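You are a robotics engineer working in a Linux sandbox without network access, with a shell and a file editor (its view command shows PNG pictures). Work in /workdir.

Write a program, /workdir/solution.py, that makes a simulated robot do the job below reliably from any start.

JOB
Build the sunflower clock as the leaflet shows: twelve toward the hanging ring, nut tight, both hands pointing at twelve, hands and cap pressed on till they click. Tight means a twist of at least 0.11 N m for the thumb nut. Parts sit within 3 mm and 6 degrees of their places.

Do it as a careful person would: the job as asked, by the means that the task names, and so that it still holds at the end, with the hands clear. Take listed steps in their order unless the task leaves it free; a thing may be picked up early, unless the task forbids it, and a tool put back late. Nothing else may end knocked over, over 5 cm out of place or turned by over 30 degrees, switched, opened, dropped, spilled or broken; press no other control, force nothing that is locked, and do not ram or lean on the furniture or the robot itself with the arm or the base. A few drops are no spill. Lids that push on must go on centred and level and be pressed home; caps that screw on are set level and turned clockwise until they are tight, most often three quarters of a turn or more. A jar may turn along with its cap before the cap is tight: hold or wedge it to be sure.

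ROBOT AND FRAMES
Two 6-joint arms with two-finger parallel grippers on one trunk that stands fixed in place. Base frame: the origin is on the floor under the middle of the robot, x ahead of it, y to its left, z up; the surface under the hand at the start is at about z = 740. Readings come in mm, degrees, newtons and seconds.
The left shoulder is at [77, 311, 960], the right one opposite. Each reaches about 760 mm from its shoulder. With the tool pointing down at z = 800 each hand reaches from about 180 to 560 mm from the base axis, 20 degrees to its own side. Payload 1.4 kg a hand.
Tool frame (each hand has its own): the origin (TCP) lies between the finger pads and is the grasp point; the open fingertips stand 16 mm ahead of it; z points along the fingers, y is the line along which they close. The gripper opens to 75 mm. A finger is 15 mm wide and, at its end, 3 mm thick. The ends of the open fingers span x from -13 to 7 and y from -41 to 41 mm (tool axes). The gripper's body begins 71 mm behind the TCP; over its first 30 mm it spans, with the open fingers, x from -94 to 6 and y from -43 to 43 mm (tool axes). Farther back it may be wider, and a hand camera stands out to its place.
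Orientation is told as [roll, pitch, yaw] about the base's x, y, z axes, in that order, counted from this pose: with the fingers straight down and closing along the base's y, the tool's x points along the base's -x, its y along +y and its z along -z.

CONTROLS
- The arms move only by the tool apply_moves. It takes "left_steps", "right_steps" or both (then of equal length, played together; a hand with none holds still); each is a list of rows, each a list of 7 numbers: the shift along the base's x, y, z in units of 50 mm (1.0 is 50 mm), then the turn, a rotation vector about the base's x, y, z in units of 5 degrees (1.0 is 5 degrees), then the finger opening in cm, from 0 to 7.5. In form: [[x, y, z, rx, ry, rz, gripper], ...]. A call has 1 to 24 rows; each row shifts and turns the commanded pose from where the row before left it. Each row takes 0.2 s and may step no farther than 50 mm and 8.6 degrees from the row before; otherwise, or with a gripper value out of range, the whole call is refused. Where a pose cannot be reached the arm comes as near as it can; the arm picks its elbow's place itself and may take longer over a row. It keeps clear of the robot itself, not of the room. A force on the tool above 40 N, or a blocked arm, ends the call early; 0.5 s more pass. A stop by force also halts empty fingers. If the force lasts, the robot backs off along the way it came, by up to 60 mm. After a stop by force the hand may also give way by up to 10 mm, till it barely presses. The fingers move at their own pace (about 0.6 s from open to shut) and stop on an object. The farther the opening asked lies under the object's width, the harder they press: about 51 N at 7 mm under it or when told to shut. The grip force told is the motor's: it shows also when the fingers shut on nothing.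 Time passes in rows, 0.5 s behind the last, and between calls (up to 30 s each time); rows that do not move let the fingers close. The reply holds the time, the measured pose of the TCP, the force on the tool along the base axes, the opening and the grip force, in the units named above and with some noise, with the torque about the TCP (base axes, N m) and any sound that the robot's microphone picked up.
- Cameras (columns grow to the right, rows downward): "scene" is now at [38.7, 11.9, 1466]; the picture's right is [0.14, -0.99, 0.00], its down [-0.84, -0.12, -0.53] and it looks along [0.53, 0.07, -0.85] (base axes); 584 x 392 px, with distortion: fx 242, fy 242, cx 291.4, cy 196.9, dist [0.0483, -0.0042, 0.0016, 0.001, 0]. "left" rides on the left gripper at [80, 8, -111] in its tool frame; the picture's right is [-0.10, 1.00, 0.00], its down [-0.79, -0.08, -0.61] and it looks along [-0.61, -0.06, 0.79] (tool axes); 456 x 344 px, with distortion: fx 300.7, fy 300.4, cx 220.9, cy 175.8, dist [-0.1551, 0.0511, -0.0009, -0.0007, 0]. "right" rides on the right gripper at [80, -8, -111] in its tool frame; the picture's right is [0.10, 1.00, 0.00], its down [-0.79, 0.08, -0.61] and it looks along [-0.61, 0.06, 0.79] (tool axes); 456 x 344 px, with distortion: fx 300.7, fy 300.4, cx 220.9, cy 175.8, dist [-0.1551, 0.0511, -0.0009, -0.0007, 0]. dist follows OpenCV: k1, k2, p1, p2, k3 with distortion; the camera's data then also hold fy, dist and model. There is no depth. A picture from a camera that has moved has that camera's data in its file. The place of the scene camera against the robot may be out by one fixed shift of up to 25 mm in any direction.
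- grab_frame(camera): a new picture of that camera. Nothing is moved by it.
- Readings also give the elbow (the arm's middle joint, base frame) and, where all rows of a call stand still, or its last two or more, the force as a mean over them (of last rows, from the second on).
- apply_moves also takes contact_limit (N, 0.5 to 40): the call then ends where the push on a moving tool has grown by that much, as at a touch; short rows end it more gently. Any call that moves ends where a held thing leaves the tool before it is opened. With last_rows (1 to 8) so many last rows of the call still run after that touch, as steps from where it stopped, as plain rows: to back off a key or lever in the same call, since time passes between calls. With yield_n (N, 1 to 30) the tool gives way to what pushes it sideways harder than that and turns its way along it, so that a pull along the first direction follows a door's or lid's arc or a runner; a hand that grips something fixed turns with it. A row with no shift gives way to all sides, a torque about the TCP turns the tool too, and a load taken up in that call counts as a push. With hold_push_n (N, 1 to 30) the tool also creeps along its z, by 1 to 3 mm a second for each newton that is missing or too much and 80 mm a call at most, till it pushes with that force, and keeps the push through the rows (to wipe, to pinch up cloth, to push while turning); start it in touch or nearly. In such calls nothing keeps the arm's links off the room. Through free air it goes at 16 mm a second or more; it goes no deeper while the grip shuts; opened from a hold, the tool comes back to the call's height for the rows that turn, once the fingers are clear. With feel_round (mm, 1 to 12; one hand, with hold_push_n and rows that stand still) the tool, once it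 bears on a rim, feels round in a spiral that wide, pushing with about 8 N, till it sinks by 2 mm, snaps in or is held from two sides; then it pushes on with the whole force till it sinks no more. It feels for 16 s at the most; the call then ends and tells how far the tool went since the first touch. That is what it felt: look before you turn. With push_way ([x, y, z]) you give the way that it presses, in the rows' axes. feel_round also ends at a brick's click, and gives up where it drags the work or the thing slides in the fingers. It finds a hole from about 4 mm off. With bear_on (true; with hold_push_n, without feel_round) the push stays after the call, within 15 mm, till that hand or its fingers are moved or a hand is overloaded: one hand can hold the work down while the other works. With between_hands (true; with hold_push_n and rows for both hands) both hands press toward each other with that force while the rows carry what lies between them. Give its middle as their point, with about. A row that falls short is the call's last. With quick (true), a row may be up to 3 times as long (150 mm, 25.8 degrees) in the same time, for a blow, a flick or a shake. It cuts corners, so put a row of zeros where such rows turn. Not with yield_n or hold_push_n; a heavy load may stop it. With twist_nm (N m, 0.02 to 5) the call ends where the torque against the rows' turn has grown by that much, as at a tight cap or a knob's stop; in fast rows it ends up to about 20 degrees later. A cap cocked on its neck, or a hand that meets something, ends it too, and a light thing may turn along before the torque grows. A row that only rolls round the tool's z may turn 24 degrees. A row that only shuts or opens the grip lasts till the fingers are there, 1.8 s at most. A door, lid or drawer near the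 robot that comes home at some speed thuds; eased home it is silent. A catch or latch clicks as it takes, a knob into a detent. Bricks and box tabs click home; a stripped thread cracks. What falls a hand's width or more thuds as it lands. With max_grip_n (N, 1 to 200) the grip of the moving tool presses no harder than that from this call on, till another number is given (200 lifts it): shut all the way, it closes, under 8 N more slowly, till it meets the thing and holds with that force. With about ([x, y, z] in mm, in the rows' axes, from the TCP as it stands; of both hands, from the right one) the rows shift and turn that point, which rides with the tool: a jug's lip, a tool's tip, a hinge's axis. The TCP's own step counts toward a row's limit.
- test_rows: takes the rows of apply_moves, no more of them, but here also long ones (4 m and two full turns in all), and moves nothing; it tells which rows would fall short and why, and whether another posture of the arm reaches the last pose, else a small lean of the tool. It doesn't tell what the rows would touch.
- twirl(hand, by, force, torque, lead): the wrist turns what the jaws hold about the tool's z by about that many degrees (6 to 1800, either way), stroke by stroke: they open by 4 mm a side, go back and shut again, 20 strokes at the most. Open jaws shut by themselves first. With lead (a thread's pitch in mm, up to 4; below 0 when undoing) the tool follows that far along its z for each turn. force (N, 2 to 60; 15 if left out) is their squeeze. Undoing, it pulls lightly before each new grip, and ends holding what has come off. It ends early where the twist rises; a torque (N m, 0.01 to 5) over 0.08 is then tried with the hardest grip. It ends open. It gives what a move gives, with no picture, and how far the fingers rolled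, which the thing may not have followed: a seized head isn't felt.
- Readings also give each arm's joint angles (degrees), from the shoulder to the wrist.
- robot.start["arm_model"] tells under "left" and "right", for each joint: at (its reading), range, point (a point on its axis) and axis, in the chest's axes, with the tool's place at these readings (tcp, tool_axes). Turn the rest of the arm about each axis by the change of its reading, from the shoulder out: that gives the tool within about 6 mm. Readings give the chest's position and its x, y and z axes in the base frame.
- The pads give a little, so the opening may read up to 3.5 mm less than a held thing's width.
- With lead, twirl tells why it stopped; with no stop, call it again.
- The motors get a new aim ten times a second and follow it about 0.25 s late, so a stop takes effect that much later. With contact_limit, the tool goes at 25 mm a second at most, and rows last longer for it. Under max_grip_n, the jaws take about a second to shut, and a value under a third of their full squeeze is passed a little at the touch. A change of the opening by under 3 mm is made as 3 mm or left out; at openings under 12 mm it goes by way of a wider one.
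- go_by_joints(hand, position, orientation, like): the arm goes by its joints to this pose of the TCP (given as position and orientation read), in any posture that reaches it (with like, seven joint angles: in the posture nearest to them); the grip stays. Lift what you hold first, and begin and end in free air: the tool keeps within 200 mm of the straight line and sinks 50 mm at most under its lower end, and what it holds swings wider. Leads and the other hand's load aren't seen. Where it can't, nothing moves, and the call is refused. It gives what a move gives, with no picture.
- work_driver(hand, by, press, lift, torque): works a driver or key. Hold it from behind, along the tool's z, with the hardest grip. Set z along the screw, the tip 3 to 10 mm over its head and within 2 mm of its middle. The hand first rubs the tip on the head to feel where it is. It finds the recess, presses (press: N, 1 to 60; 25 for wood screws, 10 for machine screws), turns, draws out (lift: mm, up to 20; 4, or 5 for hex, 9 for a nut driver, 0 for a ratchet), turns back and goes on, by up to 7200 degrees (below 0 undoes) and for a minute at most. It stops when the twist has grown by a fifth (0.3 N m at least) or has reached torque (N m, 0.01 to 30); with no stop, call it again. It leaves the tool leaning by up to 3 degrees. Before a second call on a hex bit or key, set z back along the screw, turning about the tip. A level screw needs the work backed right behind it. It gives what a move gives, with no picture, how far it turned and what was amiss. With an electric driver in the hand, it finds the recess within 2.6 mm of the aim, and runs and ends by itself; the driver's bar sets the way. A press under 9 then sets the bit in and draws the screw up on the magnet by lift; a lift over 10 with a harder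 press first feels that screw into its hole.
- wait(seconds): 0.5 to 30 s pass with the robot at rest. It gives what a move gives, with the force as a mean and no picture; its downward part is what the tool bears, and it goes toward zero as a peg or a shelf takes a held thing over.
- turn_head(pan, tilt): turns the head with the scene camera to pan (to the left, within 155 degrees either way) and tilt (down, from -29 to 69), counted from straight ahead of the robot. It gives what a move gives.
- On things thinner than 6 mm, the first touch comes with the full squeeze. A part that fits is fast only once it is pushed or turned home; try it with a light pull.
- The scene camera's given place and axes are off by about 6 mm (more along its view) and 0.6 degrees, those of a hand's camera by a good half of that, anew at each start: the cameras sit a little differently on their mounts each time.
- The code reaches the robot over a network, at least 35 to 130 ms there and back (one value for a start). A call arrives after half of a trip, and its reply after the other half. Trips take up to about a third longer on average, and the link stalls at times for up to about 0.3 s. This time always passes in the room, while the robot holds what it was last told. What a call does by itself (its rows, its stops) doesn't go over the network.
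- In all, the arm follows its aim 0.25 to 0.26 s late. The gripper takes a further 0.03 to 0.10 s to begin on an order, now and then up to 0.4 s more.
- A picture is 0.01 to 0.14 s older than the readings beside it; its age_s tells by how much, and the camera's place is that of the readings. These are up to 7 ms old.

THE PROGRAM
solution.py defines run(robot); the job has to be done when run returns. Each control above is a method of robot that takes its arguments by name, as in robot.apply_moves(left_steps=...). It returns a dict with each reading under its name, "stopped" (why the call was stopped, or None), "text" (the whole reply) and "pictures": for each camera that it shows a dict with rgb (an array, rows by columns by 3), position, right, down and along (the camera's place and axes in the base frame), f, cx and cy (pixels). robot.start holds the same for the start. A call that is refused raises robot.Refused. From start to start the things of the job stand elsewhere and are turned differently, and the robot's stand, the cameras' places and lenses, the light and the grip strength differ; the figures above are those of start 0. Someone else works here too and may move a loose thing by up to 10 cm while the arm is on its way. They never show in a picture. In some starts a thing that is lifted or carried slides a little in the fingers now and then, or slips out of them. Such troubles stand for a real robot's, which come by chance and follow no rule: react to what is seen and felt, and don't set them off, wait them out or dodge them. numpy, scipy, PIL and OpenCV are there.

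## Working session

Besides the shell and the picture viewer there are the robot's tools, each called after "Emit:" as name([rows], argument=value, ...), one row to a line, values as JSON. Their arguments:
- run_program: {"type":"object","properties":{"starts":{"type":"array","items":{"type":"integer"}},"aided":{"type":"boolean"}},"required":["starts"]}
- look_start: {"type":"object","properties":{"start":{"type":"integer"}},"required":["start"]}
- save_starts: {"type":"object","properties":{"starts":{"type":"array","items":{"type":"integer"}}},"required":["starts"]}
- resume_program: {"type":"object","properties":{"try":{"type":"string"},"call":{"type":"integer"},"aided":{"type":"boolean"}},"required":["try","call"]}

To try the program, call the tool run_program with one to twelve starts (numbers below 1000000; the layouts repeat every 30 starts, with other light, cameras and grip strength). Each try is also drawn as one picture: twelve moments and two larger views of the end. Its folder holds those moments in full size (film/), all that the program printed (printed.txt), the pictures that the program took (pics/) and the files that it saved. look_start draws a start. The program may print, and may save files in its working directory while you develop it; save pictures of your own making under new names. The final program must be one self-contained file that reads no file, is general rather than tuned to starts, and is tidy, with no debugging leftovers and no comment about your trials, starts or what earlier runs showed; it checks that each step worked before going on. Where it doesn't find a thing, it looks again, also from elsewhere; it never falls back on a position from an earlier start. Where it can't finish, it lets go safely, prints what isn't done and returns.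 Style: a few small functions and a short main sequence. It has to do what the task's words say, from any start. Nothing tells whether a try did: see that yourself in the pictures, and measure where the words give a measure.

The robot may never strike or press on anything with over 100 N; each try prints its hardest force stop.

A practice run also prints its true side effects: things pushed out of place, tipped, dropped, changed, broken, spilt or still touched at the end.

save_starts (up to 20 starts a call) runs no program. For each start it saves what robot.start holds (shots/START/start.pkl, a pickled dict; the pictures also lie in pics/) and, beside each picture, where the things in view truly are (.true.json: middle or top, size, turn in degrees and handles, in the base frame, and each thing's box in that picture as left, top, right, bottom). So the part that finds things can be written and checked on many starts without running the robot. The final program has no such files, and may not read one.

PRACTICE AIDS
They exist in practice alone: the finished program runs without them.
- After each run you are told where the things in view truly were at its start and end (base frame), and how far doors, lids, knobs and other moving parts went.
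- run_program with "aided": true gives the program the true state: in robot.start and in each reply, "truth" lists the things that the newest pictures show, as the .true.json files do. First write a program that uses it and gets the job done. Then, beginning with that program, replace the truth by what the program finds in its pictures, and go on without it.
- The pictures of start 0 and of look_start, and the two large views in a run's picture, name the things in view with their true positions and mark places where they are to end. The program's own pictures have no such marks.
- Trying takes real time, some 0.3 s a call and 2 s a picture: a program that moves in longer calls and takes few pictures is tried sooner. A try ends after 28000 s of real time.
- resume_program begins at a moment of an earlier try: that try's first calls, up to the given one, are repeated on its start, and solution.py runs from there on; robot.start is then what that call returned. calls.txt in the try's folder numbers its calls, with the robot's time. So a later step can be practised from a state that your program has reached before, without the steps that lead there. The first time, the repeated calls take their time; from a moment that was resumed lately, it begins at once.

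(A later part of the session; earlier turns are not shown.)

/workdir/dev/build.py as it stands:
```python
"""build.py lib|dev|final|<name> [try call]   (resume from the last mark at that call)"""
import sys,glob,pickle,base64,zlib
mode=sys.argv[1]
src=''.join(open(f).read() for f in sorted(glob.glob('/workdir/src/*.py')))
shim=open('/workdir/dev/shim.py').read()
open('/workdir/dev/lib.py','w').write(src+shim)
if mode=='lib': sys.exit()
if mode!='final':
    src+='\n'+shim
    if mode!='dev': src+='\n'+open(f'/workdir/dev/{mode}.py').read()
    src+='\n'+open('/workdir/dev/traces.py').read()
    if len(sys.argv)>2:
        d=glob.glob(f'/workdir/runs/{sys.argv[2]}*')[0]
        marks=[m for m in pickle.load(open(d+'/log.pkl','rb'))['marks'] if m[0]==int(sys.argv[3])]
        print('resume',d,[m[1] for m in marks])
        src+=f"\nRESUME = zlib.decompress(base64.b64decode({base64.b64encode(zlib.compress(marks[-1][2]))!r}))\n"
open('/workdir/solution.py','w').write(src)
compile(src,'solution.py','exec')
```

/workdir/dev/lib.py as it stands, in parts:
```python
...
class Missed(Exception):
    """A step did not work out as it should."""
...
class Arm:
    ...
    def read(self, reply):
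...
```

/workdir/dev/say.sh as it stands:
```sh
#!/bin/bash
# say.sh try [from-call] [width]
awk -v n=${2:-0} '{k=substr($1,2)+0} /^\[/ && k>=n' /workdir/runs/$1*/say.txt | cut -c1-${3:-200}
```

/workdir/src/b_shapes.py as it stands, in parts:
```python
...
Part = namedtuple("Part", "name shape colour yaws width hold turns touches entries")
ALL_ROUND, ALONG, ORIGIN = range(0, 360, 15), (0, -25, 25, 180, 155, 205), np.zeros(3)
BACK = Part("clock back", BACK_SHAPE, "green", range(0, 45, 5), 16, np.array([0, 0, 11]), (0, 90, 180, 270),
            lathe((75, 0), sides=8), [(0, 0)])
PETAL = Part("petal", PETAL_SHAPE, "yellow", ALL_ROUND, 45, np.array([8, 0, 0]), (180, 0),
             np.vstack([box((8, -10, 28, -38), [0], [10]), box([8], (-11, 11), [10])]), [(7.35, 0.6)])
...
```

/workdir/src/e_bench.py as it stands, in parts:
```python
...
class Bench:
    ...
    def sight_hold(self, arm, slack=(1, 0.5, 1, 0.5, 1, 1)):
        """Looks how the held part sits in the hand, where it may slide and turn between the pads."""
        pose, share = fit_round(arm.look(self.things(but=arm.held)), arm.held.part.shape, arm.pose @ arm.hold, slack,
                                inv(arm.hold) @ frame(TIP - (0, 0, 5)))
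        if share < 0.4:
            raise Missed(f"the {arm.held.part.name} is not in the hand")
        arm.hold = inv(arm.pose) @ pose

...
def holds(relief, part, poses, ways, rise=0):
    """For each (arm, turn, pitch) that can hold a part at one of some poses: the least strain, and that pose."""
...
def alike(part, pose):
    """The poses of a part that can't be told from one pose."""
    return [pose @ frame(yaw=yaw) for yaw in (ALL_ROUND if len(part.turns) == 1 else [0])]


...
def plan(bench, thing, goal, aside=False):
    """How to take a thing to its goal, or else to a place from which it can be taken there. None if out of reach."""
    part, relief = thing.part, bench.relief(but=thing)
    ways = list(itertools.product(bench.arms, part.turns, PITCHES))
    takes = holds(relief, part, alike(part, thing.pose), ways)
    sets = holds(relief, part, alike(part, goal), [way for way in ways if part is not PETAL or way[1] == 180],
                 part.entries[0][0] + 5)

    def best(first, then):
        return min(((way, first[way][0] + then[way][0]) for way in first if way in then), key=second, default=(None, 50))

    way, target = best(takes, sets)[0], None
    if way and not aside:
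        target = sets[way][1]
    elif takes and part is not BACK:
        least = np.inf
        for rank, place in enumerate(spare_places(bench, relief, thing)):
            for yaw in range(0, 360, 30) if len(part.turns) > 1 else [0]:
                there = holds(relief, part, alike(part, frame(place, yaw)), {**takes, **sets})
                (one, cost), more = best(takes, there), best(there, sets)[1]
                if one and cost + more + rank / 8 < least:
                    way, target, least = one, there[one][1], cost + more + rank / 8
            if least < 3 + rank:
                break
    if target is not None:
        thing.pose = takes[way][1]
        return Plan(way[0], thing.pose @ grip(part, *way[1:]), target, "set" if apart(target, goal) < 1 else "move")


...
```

View /tmp/a.png

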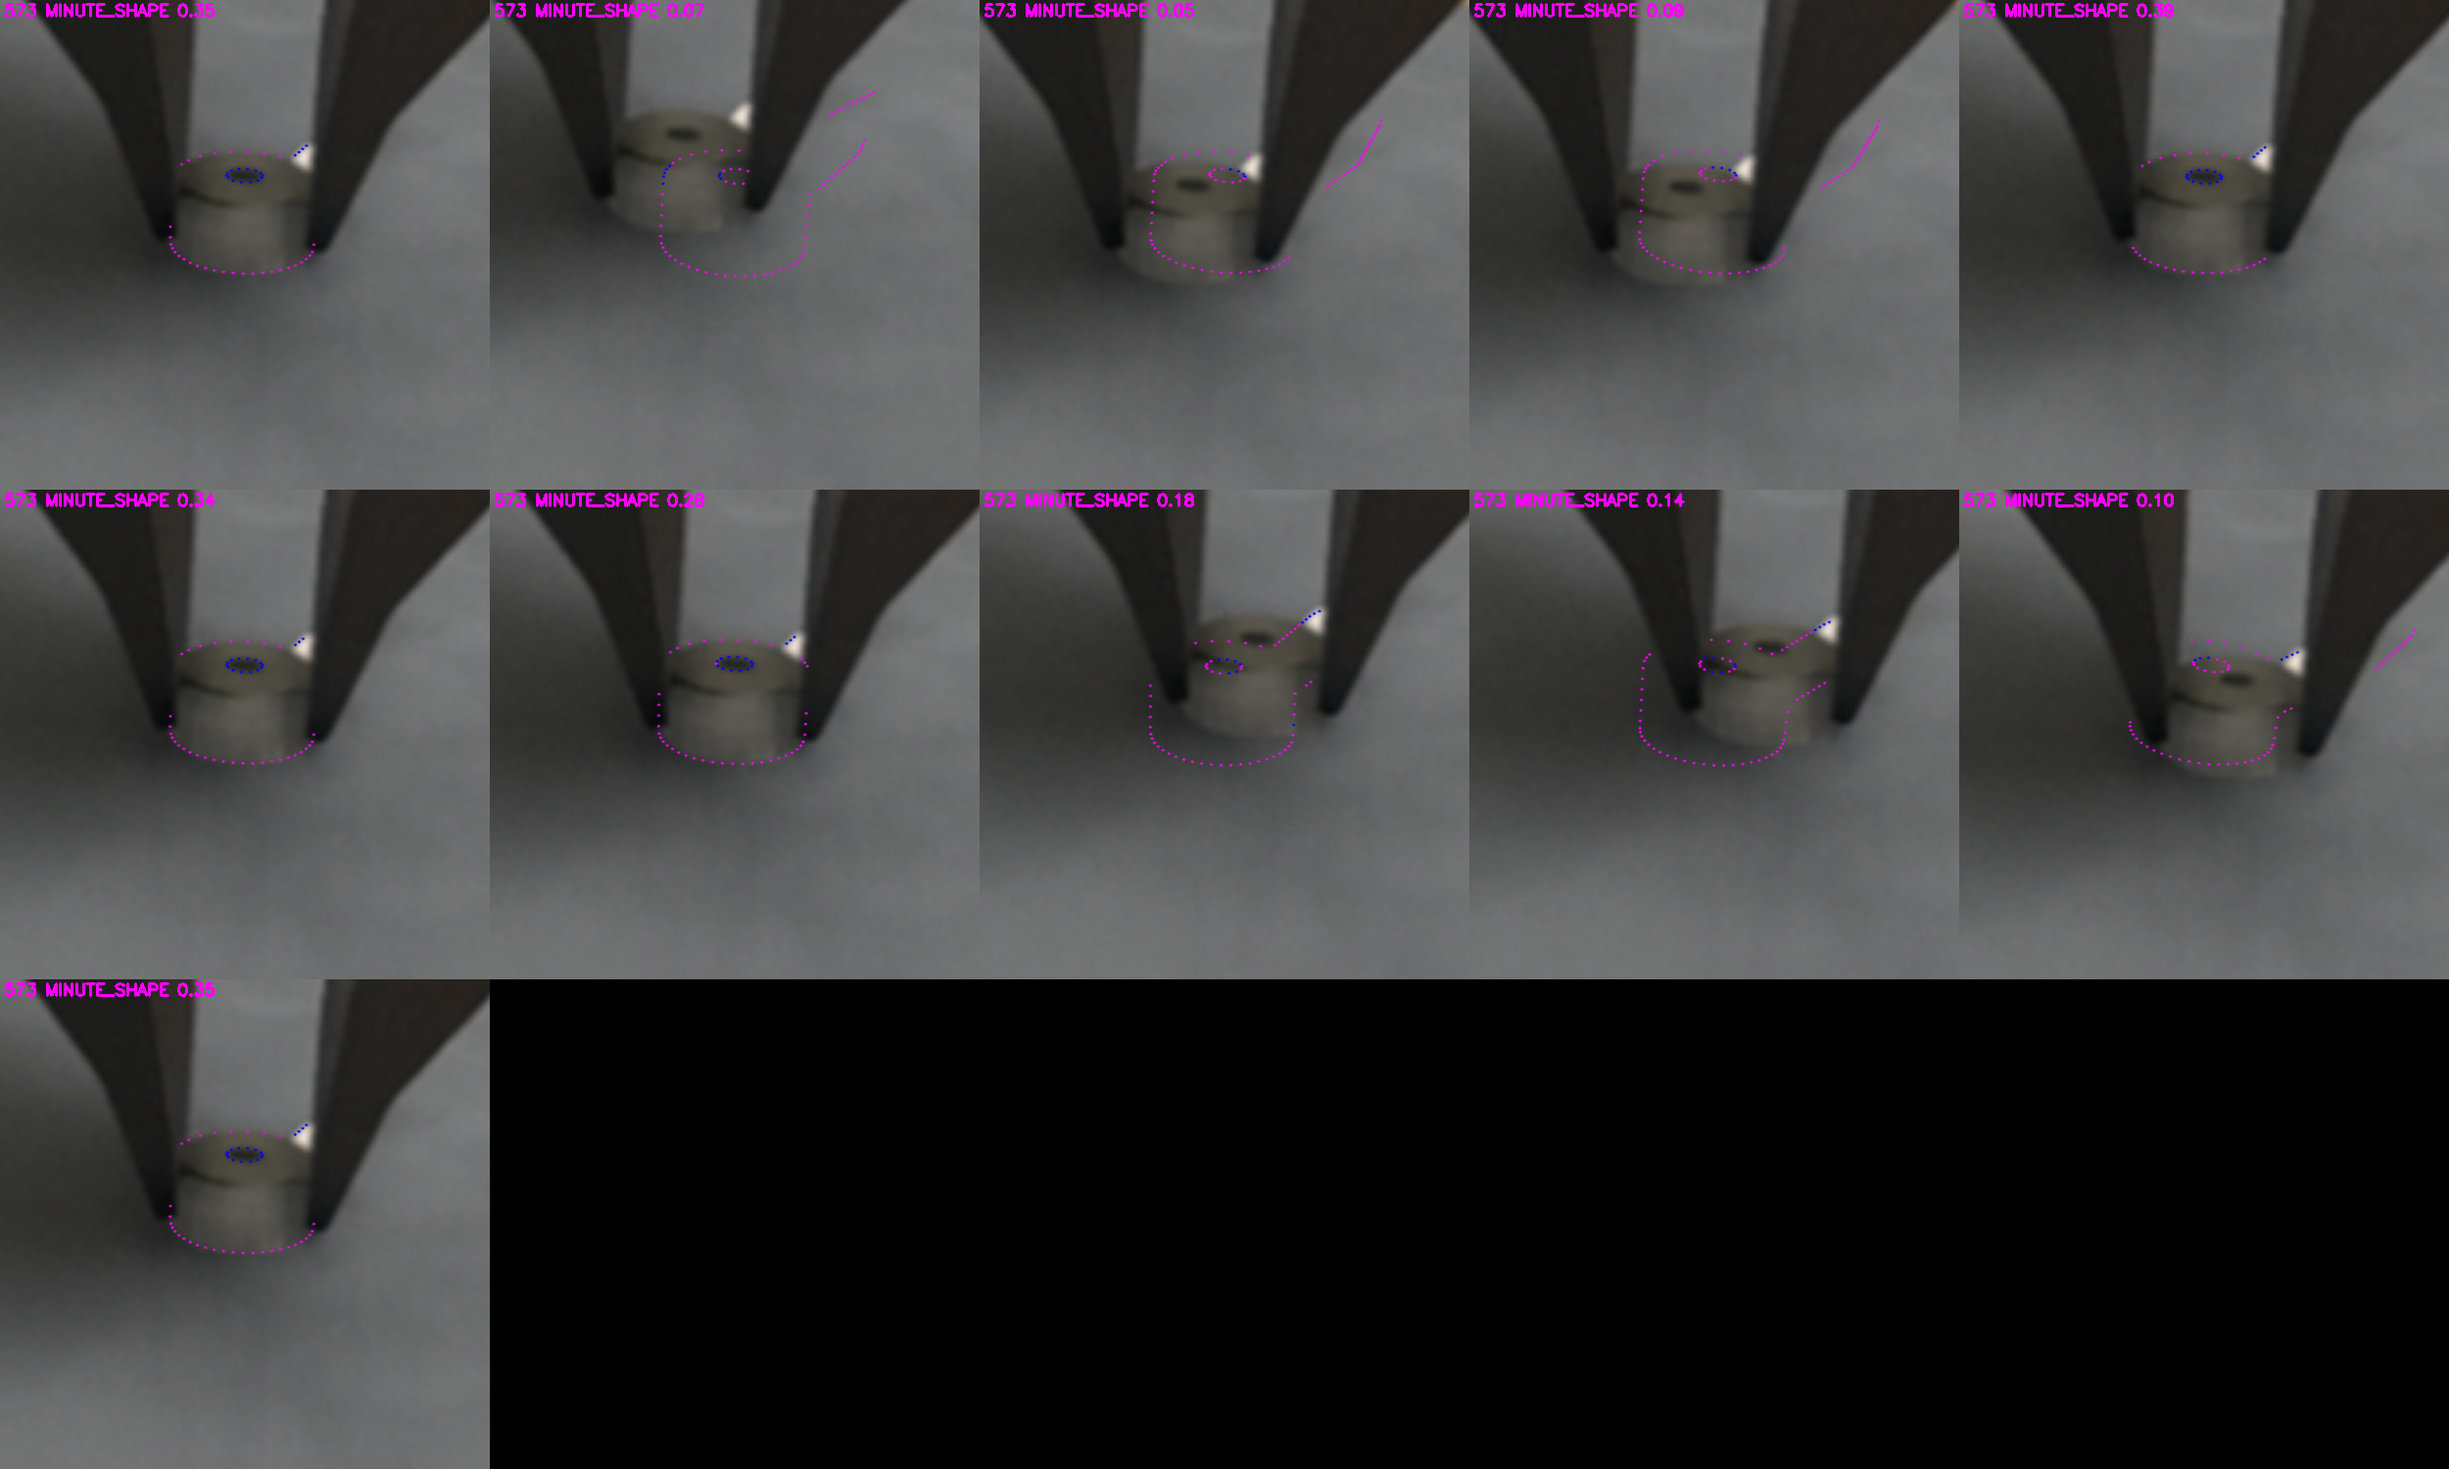

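```bash
cd /workdir && python - <<'E'
p='src/b_shapes.py';s=open(p).read()
s=s.replace("(0, -25, 25, 180, 155, 205)","(0, 180, 155, 205)")
open(p,'w').write(s)
p='src/e_bench.py';s=open(p).read()
s=s.replace('''        if share < 0.4:
            raise Missed(f"the {arm.held.part.name} is not in the hand")''','''        if share < 0.22:
            raise Missed(f"the {arm.held.part.name} is not in the hand")''')
s=s.replace('''    sets = holds(relief, part, alike(part, goal), [way for way in ways if part is not PETAL or way[1] == 180],
                 part.entries[0][0] + 5)
''','''    ways = [(arm, turn, pitch) for arm, turn, pitch in ways
            if (part is not PETAL or turn == 180) and (part.width > 30 or part is BACK or pitch >= -22)]
    sets = holds(relief, part, alike(part, goal), ways, part.entries[0][0] + 5)
''')
open(p,'w').write(s)
E
python dev/build.py e10 028 563
```

```text
resume /workdir/runs/028_start0 ['fetch']
```

Emit:
resume_program(try="028_start0", call=563, aided=true)

```text
start 0: the program ran to its end; ended at 767 s after 124 calls; force stops 0; side effects: none; picture: runs/030_start0/film.png
truly, at the start (base frame, mm): clock back middle [546.0, 107.0, 794.0], turned -90.0 degrees; wooden petal middle [350.0, 313.0, 751.0], turned 137.0 degrees; wooden petal middle [330.0, 401.0, 750.0], turned 1.0 degrees; wooden petal middle [565.0, 330.0, 754.0], turned 90.0 degrees; wooden petal middle [640.0, 330.0, 754.0], turned 90.0 degrees; wooden petal middle [447.0, -310.0, 754.0], turned -60.0 degrees; wooden petal middle [409.0, -93.0, 754.0], turned 107.0 degrees; wooden petal middle [561.0, 504.0, 754.0], turned -82.0 degrees; wooden petal middle [688.0, 460.0, 754.0], turned -3.0 degrees; seed face middle [608.0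, -134.0, 758.0], turned -90.0 degrees; thumb nut middle [485.0, 437.0, 753.0], turned -90.0 degrees; hour hand middle [438.0, -228.0, 753.0], turned -90.0 degrees; minute hand middle [558.0, -254.0, 753.0], turned -90.0 degrees; end cap middle [434.0, 357.0, 755.0], turned 126.0 degrees; sunflower clock parts board middle [534.0, 107.0, 744.0], turned -90.0 degrees; sponge middle [485.0, -555.0, 896.0]
truly, at the end (base frame, mm): clock back middle [485.0, 18.0, 794.0], turned -165.0 degrees; wooden petal middle [349.0, 313.0, 751.0], turned 137.0 degrees; wooden petal middle [565.0, 331.0, 754.0], turned 90.0 degrees; wooden petal middle [640.0, 330.0, 754.0], turned 90.0 degrees; wooden petal middle [397.0, 41.0, 778.0], turned 172.0 degrees; wooden petal middle [414.0, -21.0, 778.0], turned -144.0 degrees; seed face middle [482.0, 30.0, 791.0], turned -165.0 degrees; thumb nut middle [481.0, 30.0, 805.0], turned -31.0 degrees; hour hand middle [495.0, 22.0, 817.0], turned -120.0 degrees; minute hand middle [504.0, 17.0, 828.0], turned -119.0 degrees; end cap middle [481.0, 29.0, 839.0], turned 79.0 degrees; sunflower clock parts board middle [534.0, 107.0, 744.0], turned -90.0 degrees; coffee bean beaker middle [340.0, -650.0, 920.0], turned 90.0 degrees; sponge middle [485.0, -555.0, 896.0]; sunflower clock leaflet middle [825.0, 117.0, 873.0], turned -89.0 degrees
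calls 687 sim 767.0 real 218 cpu 9
```

```bash
cd /workdir && bash dev/say.sh 030 0 200
```

```text
[563 639s] fetch  minute hand[ 543.9 -253.9  749.1    0.6] [482.   33.9 825.5 -29.1]
[566 644s]   located minute hand[ 534.7 -251.3  747.7    0.4] tilt 0.27 true [558.0, -253.0, 753.0] -90.0 tilt 0
[566 644s]   -> move R tool[ 534.  -251.3  764.5    0.4] lean 10 to[ 475.  -220.4  749.    90. ]
[566 644s] lift  minute hand[ 534.7 -251.3  747.7    0.4] R [ 534.  -251.3  764.5 -179.6]
[568 646s]   sight minute hand[ 533.6 -250.5  746.7    0.3] 0.92
[569 647s]      edge [ -2.63   3.42 -18.42] 0.0 z -17.41 sh 0.92 lag [ 0.   1.5 -0.1 -0.8  1.2 -0.5] F [-2.3  0.2  1.9]
[570 648s]      edge [-0.57  2.92 -4.17] 0.0 z -22.1 sh 0.92 lag [ 0.   1.5 -0.1 -0.7  1.1 -0.5] F [-3.5  0.   1.9]
[571 649s]      edge [ 0.   -0.   -7.49] 0.0 z -28.06 sh 0.92 lag [-0.   1.7 -0.  -0.7  1.  -0.5] F [-4.  -0.6  4.2]
[572 650s]   picked at [-0.5 -0.5 -2.2] w 16.6 F [-5.3 -0.2  2.8]
[573 650s]   hold [ 1.2 -0.1 16.7] d [ 0.4 -0.6  0.1 -0.2  0.2  1.2] share 0.57 at [ 534.  -251.1  744.3    1.4] tilt 0.82 true [558.0, -254.0, 753.0] -89.0 tilt 0
[574 652s] set_down R [ 475.  -220.4  749.    90. ]
[584 672s]   located minute hand[ 478.5 -224.7  748.6   89.6] tilt 0.1 true [477.0, -199.0, 753.0] -1.0 tilt 0
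[584 672s]   -> set R tool[ 478.5 -234.   763.8  -90.4] lean 28 to[482.   33.9 825.5 -29.1]
[584 672s] lift  minute hand[ 478.5 -224.7  748.6   89.6] R [ 478.5 -234.   763.8   89.6]
[586 674s]   sight minute hand[ 477.8 -225.   747.6   89.5] 1.0
[587 675s]      edge [ -0.81  -0.67 -18.21] 0.0 z -21.25 sh 1.0 lag [-0.2  1.2 -0.4 -1.  -0.8  0.7] F [-2.8  0.9  2.5]
[588 676s]      edge [ 3.68 -1.85  0.  ] 0.0 z -22.83 sh 1.0 lag [-0.   1.2 -0.  -1.  -0.9  0.6] F [-1.8  0.7  2.7]
[589 677s]      edge [ 0.   -0.   -4.62] 0.0 z -24.39 sh 1.0 lag [-0.   1.7  0.  -1.2 -0.8  0.7] F [-3.   0.3  4.7]
[590 678s]   picked at [ 0.4 -0.6  1.1] w 16.6 F [-2.8  0.1  5.8]
[591 678s]   hold [ 2.5  0.1 17.6] d [ 1.6 -0.6  0.7 -2.   0.3  3.9] share 0.94 at [ 479.5 -223.8  747.8   93.4] tilt 1.95 true [477.0, -199.0, 753.0] 3.0 tilt 0
[592 680s] approach  R [-0.  0. 50.  0.]
[597 694s]   hold [ 2.2  0.2 18.1] d [-0.  -0.1 -0.7  0.   0.4  0.1] share 0.92 at [481.   34.6 864.4 -29. ] tilt 1.97 true [502.0, 20.0, 867.0] -120.0 tilt 4
[597 694s]   clock [481.7  31.4 773.5 -29.2] d [ 0.8 -2.4 -2.1 -0.5  0.5 -0.1] tilt 0.54 share 0.98 true [485.0, 18.0, 794.0] -165.0 tilt 0
[597 694s]   errors [-0.2  0.7  0.5  9.5  2.4  2.4 -0.6 -0.8  0.9] clock [481.4  31.7 773.6 -29.3] tilt 0.34
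[597 694s]   located clock back[481.4  31.7 773.6 -29.3] tilt 0.34 true [485.0, 18.0, 794.0] -165.0 tilt 0
[599 695s]    T ([502.0, 20.0, 855.0], -119.0, 3) face ([482.0, 30.0, 791.0], -165.0, 1) est [-2.5  1.5 78.3  0.9  0.2  0.3] lag [-0.1  1.6 -1.6  0.9 -1.4  0.5] F [-6.7 -8.5  0.3]
[600 697s]      edge [ 1.32 -2.58 -7.36] -0.0 z 75.58 sh 0.98 lag [-0.2  1.4  0.5 -0.8 -1.5  0.8] F [-0.9 -1.7  1.2]
[602 698s]      edge [-0.34 -0.62 -5.32] -0.0 z 73.3 sh 0.98 lag [-0.1  1.8  0.2 -0.3 -1.4  0.7] F [-0.9  0.2  2.9]
[604 699s]      edge [-1.55 -1.78 -4.01] -0.0 z 65.69 sh 0.99 lag [-0.1  1.5  0.1  0.8  0.5  0.6] F [-1.6 -2.4  1.2]
[606 700s]      edge [0.22 0.57 0.  ] -0.0 z 65.55 sh 0.97 lag [-0.1  1.5  0.4 -0.8  0.9  0.6] F [-3.1 -3.   1.6]
[608 701s]      edge [0.37 0.4  0.  ] -0.0 z 65.33 sh 0.98 lag [-0.1  1.5  0.5 -1.   0.7  0.5] F [-2.  -2.8  1.8]
[610 702s]      edge [0.36 0.37 0.  ] -0.0 z 64.43 sh 0.98 lag [-0.1  1.4  0.4 -0.7  0.8  0.6] F [-0.1 -0.1  2.5]
[612 704s]      edge [-0.17 -0.17 -2.  ] -0.0 z 62.39 sh 0.98 lag [-0.1  1.7 -0.  -0.4  0.7  0.6] F [0.6 0.3 2.5]
[613 704s]   lower -> True
[614 704s]    T ([504.0, 17.0, 838.0], -119.0, 2) face ([482.0, 30.0, 791.0], -165.0, 1) est [ 0.   0.2 61.7 -0.1 -0.5  0.3] lag [-0.   1.9 -0.5 -0.2  0.7  0.5] F [0.6 0.3 2.5]
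[615 705s] push 3 False
[616 705s]    T ([503.0, 17.0, 837.0], -119.0, 2) face ([482.0, 30.0, 791.0], -165.0, 1) est [-0.1 -0.4 59.9 -0.3 -0.4  0.3] lag [-0.   2.   1.1  0.8  1.6 -0.3] F [0.4 1.4 2.7]
[617 707s] push 6 False
[618 707s]    T ([503.0, 17.0, 830.0], -119.0, 2) face ([482.0, 30.0, 791.0], -165.0, 1) est [ 0.1 -0.  52.8 -0.4 -0.2  0.3] lag [ 0.1  3.1  0.8  2.8  2.4 -0.8] F [-0.5 -1.9  5.2]
[619 708s] push 9 False
[620 708s]    T ([503.0, 17.0, 829.0], -119.0, 2) face ([482.0, 30.0, 791.0], -165.0, 1) est [ 0.3 -0.3 52.6 -0.4 -0.4  0.3] lag [-0.   4.4  2.5  2.3  3.8 -1. ] F [-0.2  3.  10.4]
[621 709s] push 12 False
[622 709s]    T ([504.0, 17.0, 830.0], -119.0, 3) face ([482.0, 30.0, 791.0], -165.0, 1) est [ 0.5 -0.2 52.4 -0.8 -1.3  0.5] lag [-0.3  5.4  2.9  2.6  5.7 -1.4] F [-1.3  0.7 13.6]
[623 710s] push 15 False
[624 710s]    T ([504.0, 17.0, 830.0], -119.0, 4) face ([482.0, 30.0, 791.0], -165.0, 1) est [ 0.4 -0.2 52.2 -1.5 -3.2  0.8] lag [-0.6  6.1  3.6  2.9  7.7 -1.6] F [-2.9 -0.9 15.5]
[625 712s]    >> apply_moves heard: snap
[625 712s] push 18 True
[626 712s]    T ([504.0, 17.0, 829.0], -118.0, 3) face ([482.0, 30.0, 791.0], -165.0, 1) est [ 0.5 -0.  51.5 -1.5 -5.2  1. ] lag [-0.6  7.3  3.7  3.8  9.1 -1.4] F [-1.6  2.2 18.4]
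[627 714s] mount  R [-0.  0. 50.  0.]
[630 717s]   clock [484.4  30.4 777.8 -29.5] d [ 7.9  0.2 14.5  0.  -1.7 -0.4] tilt 0.26 share 0.13 true [485.0, 18.0, 794.0] -165.0 tilt 0
[630 717s]   -> ([-0.4  0.1  0.7  1.5  0.2  0.8] 0.99)
[630 717s] fetch  cap[430.7 360.1 748.7   0.3] [484.7  30.3 836.8 -29.5]
[636 730s]   located cap[434.7 359.1 747.9   0.4] tilt 0.05 true [434.0, 357.0, 755.0] 126.0 tilt 0
[636 730s]   -> set L tool[430.7 358.  765.   15.4] lean 22 to[484.7  30.3 836.8 -29.5]
[636 730s] lift  cap[434.7 359.1 747.9  15.4] L [ 430.7  358.   765.  -164.6]
[638 731s]   sight cap[434.2 358.5 747.6  15.5] 1.0
[639 732s]      edge [  2.    -1.   -17.54] 0.0 z -18.44 sh 1.0 lag [ 0.   0.9 -0.  -0.8 -1.   0.6] F [-2.8  0.4  2.3]
[640 733s]      edge [-0.   -0.   -9.41] 0.0 z -23.02 sh 1.0 lag [ 0.   1.6  0.  -1.3 -1.   0.6] F [-3.8  0.6  5.9]
[641 735s]   picked at [1.6 0.7 2.2] w 13.3 F [-3.4  1.   4.7]
[642 735s]   hold [ 3.3 -0.  19.2] d [ 1.6  0.6 -2.   0.3  0.1 -0.7] share 1.0 at [435.6 360.2 746.7  14.8] tilt 0.39 true [434.0, 359.0, 755.0] 124.0 tilt 0
[643 736s] approach  L [ 0.  0. 59. -0.]
[646 741s]   hold [ 3.2 -0.1 19.3] d [ 0.1 -0.  -0.1  0.   0.  -0. ] share 1.0 at [480.9  26.  869.4 -30.3] tilt 1.65 true [476.0, 26.0, 877.0] 79.0 tilt 2
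[646 741s]   clock [484.1  29.8 773.7 -29.2] d [ 0.  -0.7 -4.2 -0.3 -0.2  0.3] tilt 0.38 share 0.97 true [485.0, 18.0, 794.0] -165.0 tilt 0
[646 741s]   errors [ 0.2 -0.2  0.4  1.4  0.8 -2.7  0.7  0.8  0.1] clock [484.5  30.  773.5 -29.3] tilt 0.27
[646 741s]   located clock back[484.5  30.  773.5 -29.3] tilt 0.27 true [485.0, 18.0, 794.0] -165.0 tilt 0
[648 742s]    T ([479.0, 33.0, 858.0], 80.0, 1) face ([482.0, 30.0, 791.0], -165.0, 1) est [-1.2  1.4 77.   0.  -0.5 -0.2] lag [ 0.3  1.4  0.9 -1.1  0.8  0.6] F [ 0.1 -0.6  2.6]
[649 744s]      edge [ 0.3  -1.88 -6.6 ] 0.0 z 73.57 sh 0.99 lag [ 0.1  1.7 -0.  -0.7 -0.9  0.6] F [-1.9  0.9  2.2]
[651 745s]      edge [-2.64 -0.54 -4.61] 0.0 z 66.99 sh 0.97 lag [ 0.1  1.5  0.1  0.8 -1.1  0.5] F [-0.5 -0.3  2.1]
[653 746s]      edge [-0.74 -0.54  0.  ] 0.0 z 66.07 sh 1.0 lag [-0.   1.4  0.1  0.6 -0.9  0.5] F [-4.1  0.9  0.9]
[655 747s]      edge [1.69 0.38 0.  ] 0.0 z 65.79 sh 0.99 lag [-0.   1.4  0.  -0.9  0.7  0.5] F [-3.   1.6  2.2]
[657 748s]      edge [2.18 0.56 0.  ] 0.0 z 65.62 sh 0.99 lag [ 0.1  1.3  0.1 -1.   0.6  0.5] F [-1.4  1.2  1.5]
[659 749s]      edge [ 0.27 -0.51  0.  ] 0.0 z 65.7 sh 1.0 lag [-0.   1.3  0.1 -0.9 -0.6  0.5] F [-3.3  1.4  2.8]
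[661 750s]      edge [-0.85 -0.43  0.  ] 0.0 z 65.59 sh 0.99 lag [-0.   1.3  0.   0.9 -0.8  0.5] F [-2.1  0.9  1.4]
[663 752s]      edge [-0.39  0.15  0.  ] 0.0 z 65.59 sh 0.99 lag [-0.   1.3  0.1  1.  -0.8  0.5] F [0.4 1.2 2.1]
[665 753s]      edge [-0.13  0.23 -2.  ] 0.0 z 64.1 sh 0.99 lag [ 0.   1.4  0.  -0.7 -0.8  0.5] F [-6.8  3.4  0.4]
[667 754s]      edge [-0.03 -0.11 -2.  ] 0.0 z 64.0 sh 1.0 lag [ 0.   1.6  0.  -0.8 -0.8  0.5] F [-4.8  3.4  2.5]
[669 755s]      edge [-0.08 -0.03 -2.  ] 0.0 z 63.9 sh 1.0 lag [ 0.   1.8  0.  -0.8 -0.8  0.5] F [-4.4  3.7  3.5]
[671 756s]      edge [-0.27  0.08 -2.  ] 0.0 z 62.68 sh 1.0 lag [ 0.   1.9 -0.  -0.4 -0.8  0.5] F [-0.8  0.   2.5]
[672 756s]   lower -> True
[673 756s]    T ([481.0, 30.0, 843.0], 80.0, 1) face ([482.0, 30.0, 791.0], -165.0, 1) est [ 2.1 -0.1 62.7 -0.4 -0.2 -0.4] lag [ 0.   2.  -0.1 -0.4 -0.7  0.6] F [-0.8  0.   2.5]
[674 757s] push 3 False
[675 757s]    T ([481.0, 30.0, 841.0], 80.0, 1) face ([482.0, 30.0, 791.0], -165.0, 1) est [ 1.7 -0.4 60.4 -0.3 -0.2 -0.3] lag [ 0.   1.9  0.8  1.5  0.  -0. ] F [ 0.5 -1.1  3. ]
[676 759s] push 6 False
[677 759s]    T ([481.0, 30.0, 840.0], 80.0, 1) face ([482.0, 30.0, 791.0], -165.0, 1) est [ 1.9 -0.4 59.9 -0.4 -0.3 -0.3] lag [ 0.1  3.3  2.4  2.1  0.1 -0.1] F [ 2.6 -1.8 11.4]
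[678 760s] push 9 False
[679 760s]    T ([481.0, 30.0, 840.0], 80.0, 1) face ([482.0, 30.0, 791.0], -165.0, 1) est [ 2.  -0.4 59.8 -0.4 -0.4 -0.3] lag [ 0.1  4.4  3.   2.6  0.2 -0.2] F [-0.3  0.4 12.1]
[680 761s] push 12 False
[681 761s]    T ([481.0, 30.0, 840.0], 80.0, 1) face ([482.0, 30.0, 791.0], -165.0, 1) est [ 2.2 -0.4 59.7 -0.4 -0.4 -0.3] lag [ 0.1  5.5  3.7  3.   0.3 -0.3] F [-0.4 -0.4 16.2]
[682 762s]    >> apply_moves heard: snap
[682 762s] push 15 True
[683 762s]    T ([481.0, 30.0, 839.0], 80.0, 1) face ([482.0, 30.0, 791.0], -165.0, 1) est [ 2.2 -0.4 58.8 -0.4 -0.6 -0.3] lag [ 0.1  6.5  3.9  4.   0.4 -0.3] F [ 2.  -1.2 19.7]
[684 764s] mount  L [ 0.  0. 59. -0.]
[687 767s]   clock [484.8  29.1 775.6 -29.4] d [ 3.4  0.   6.8 -0.1 -0.7  0. ] tilt 0.3 share 0.99 true [485.0, 18.0, 794.0] -165.0 tilt 0
[687 767s]   -> ([ 1.1 -0.3 -0.5  0.2  0.1 -0.5] 0.75)
```

```bash
cd /workdir; ls; wc -l src/*.py; ls runs | tail -40
```

```text
dev
pics
runs
shots
solution.py
src
start0
  136 src/a_geometry.py
  119 src/b_shapes.py
  256 src/c_vision.py
  174 src/d_arm.py
  324 src/e_bench.py
  212 src/f_steps.py
 1221 total
002_start1
004_start9
005_start9
006_start9
007_start9
008_start0
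009_start0
010_start0
011_start0
012_start0
013_start0
014_start0
015_start0
016_start0
017_start0
018_start0
019_start0
020_start0
021_start0
022_start0
023_start0
024_start0
025_start0
026_start0
027_start0
028_start0
029_start0
030_start0
```

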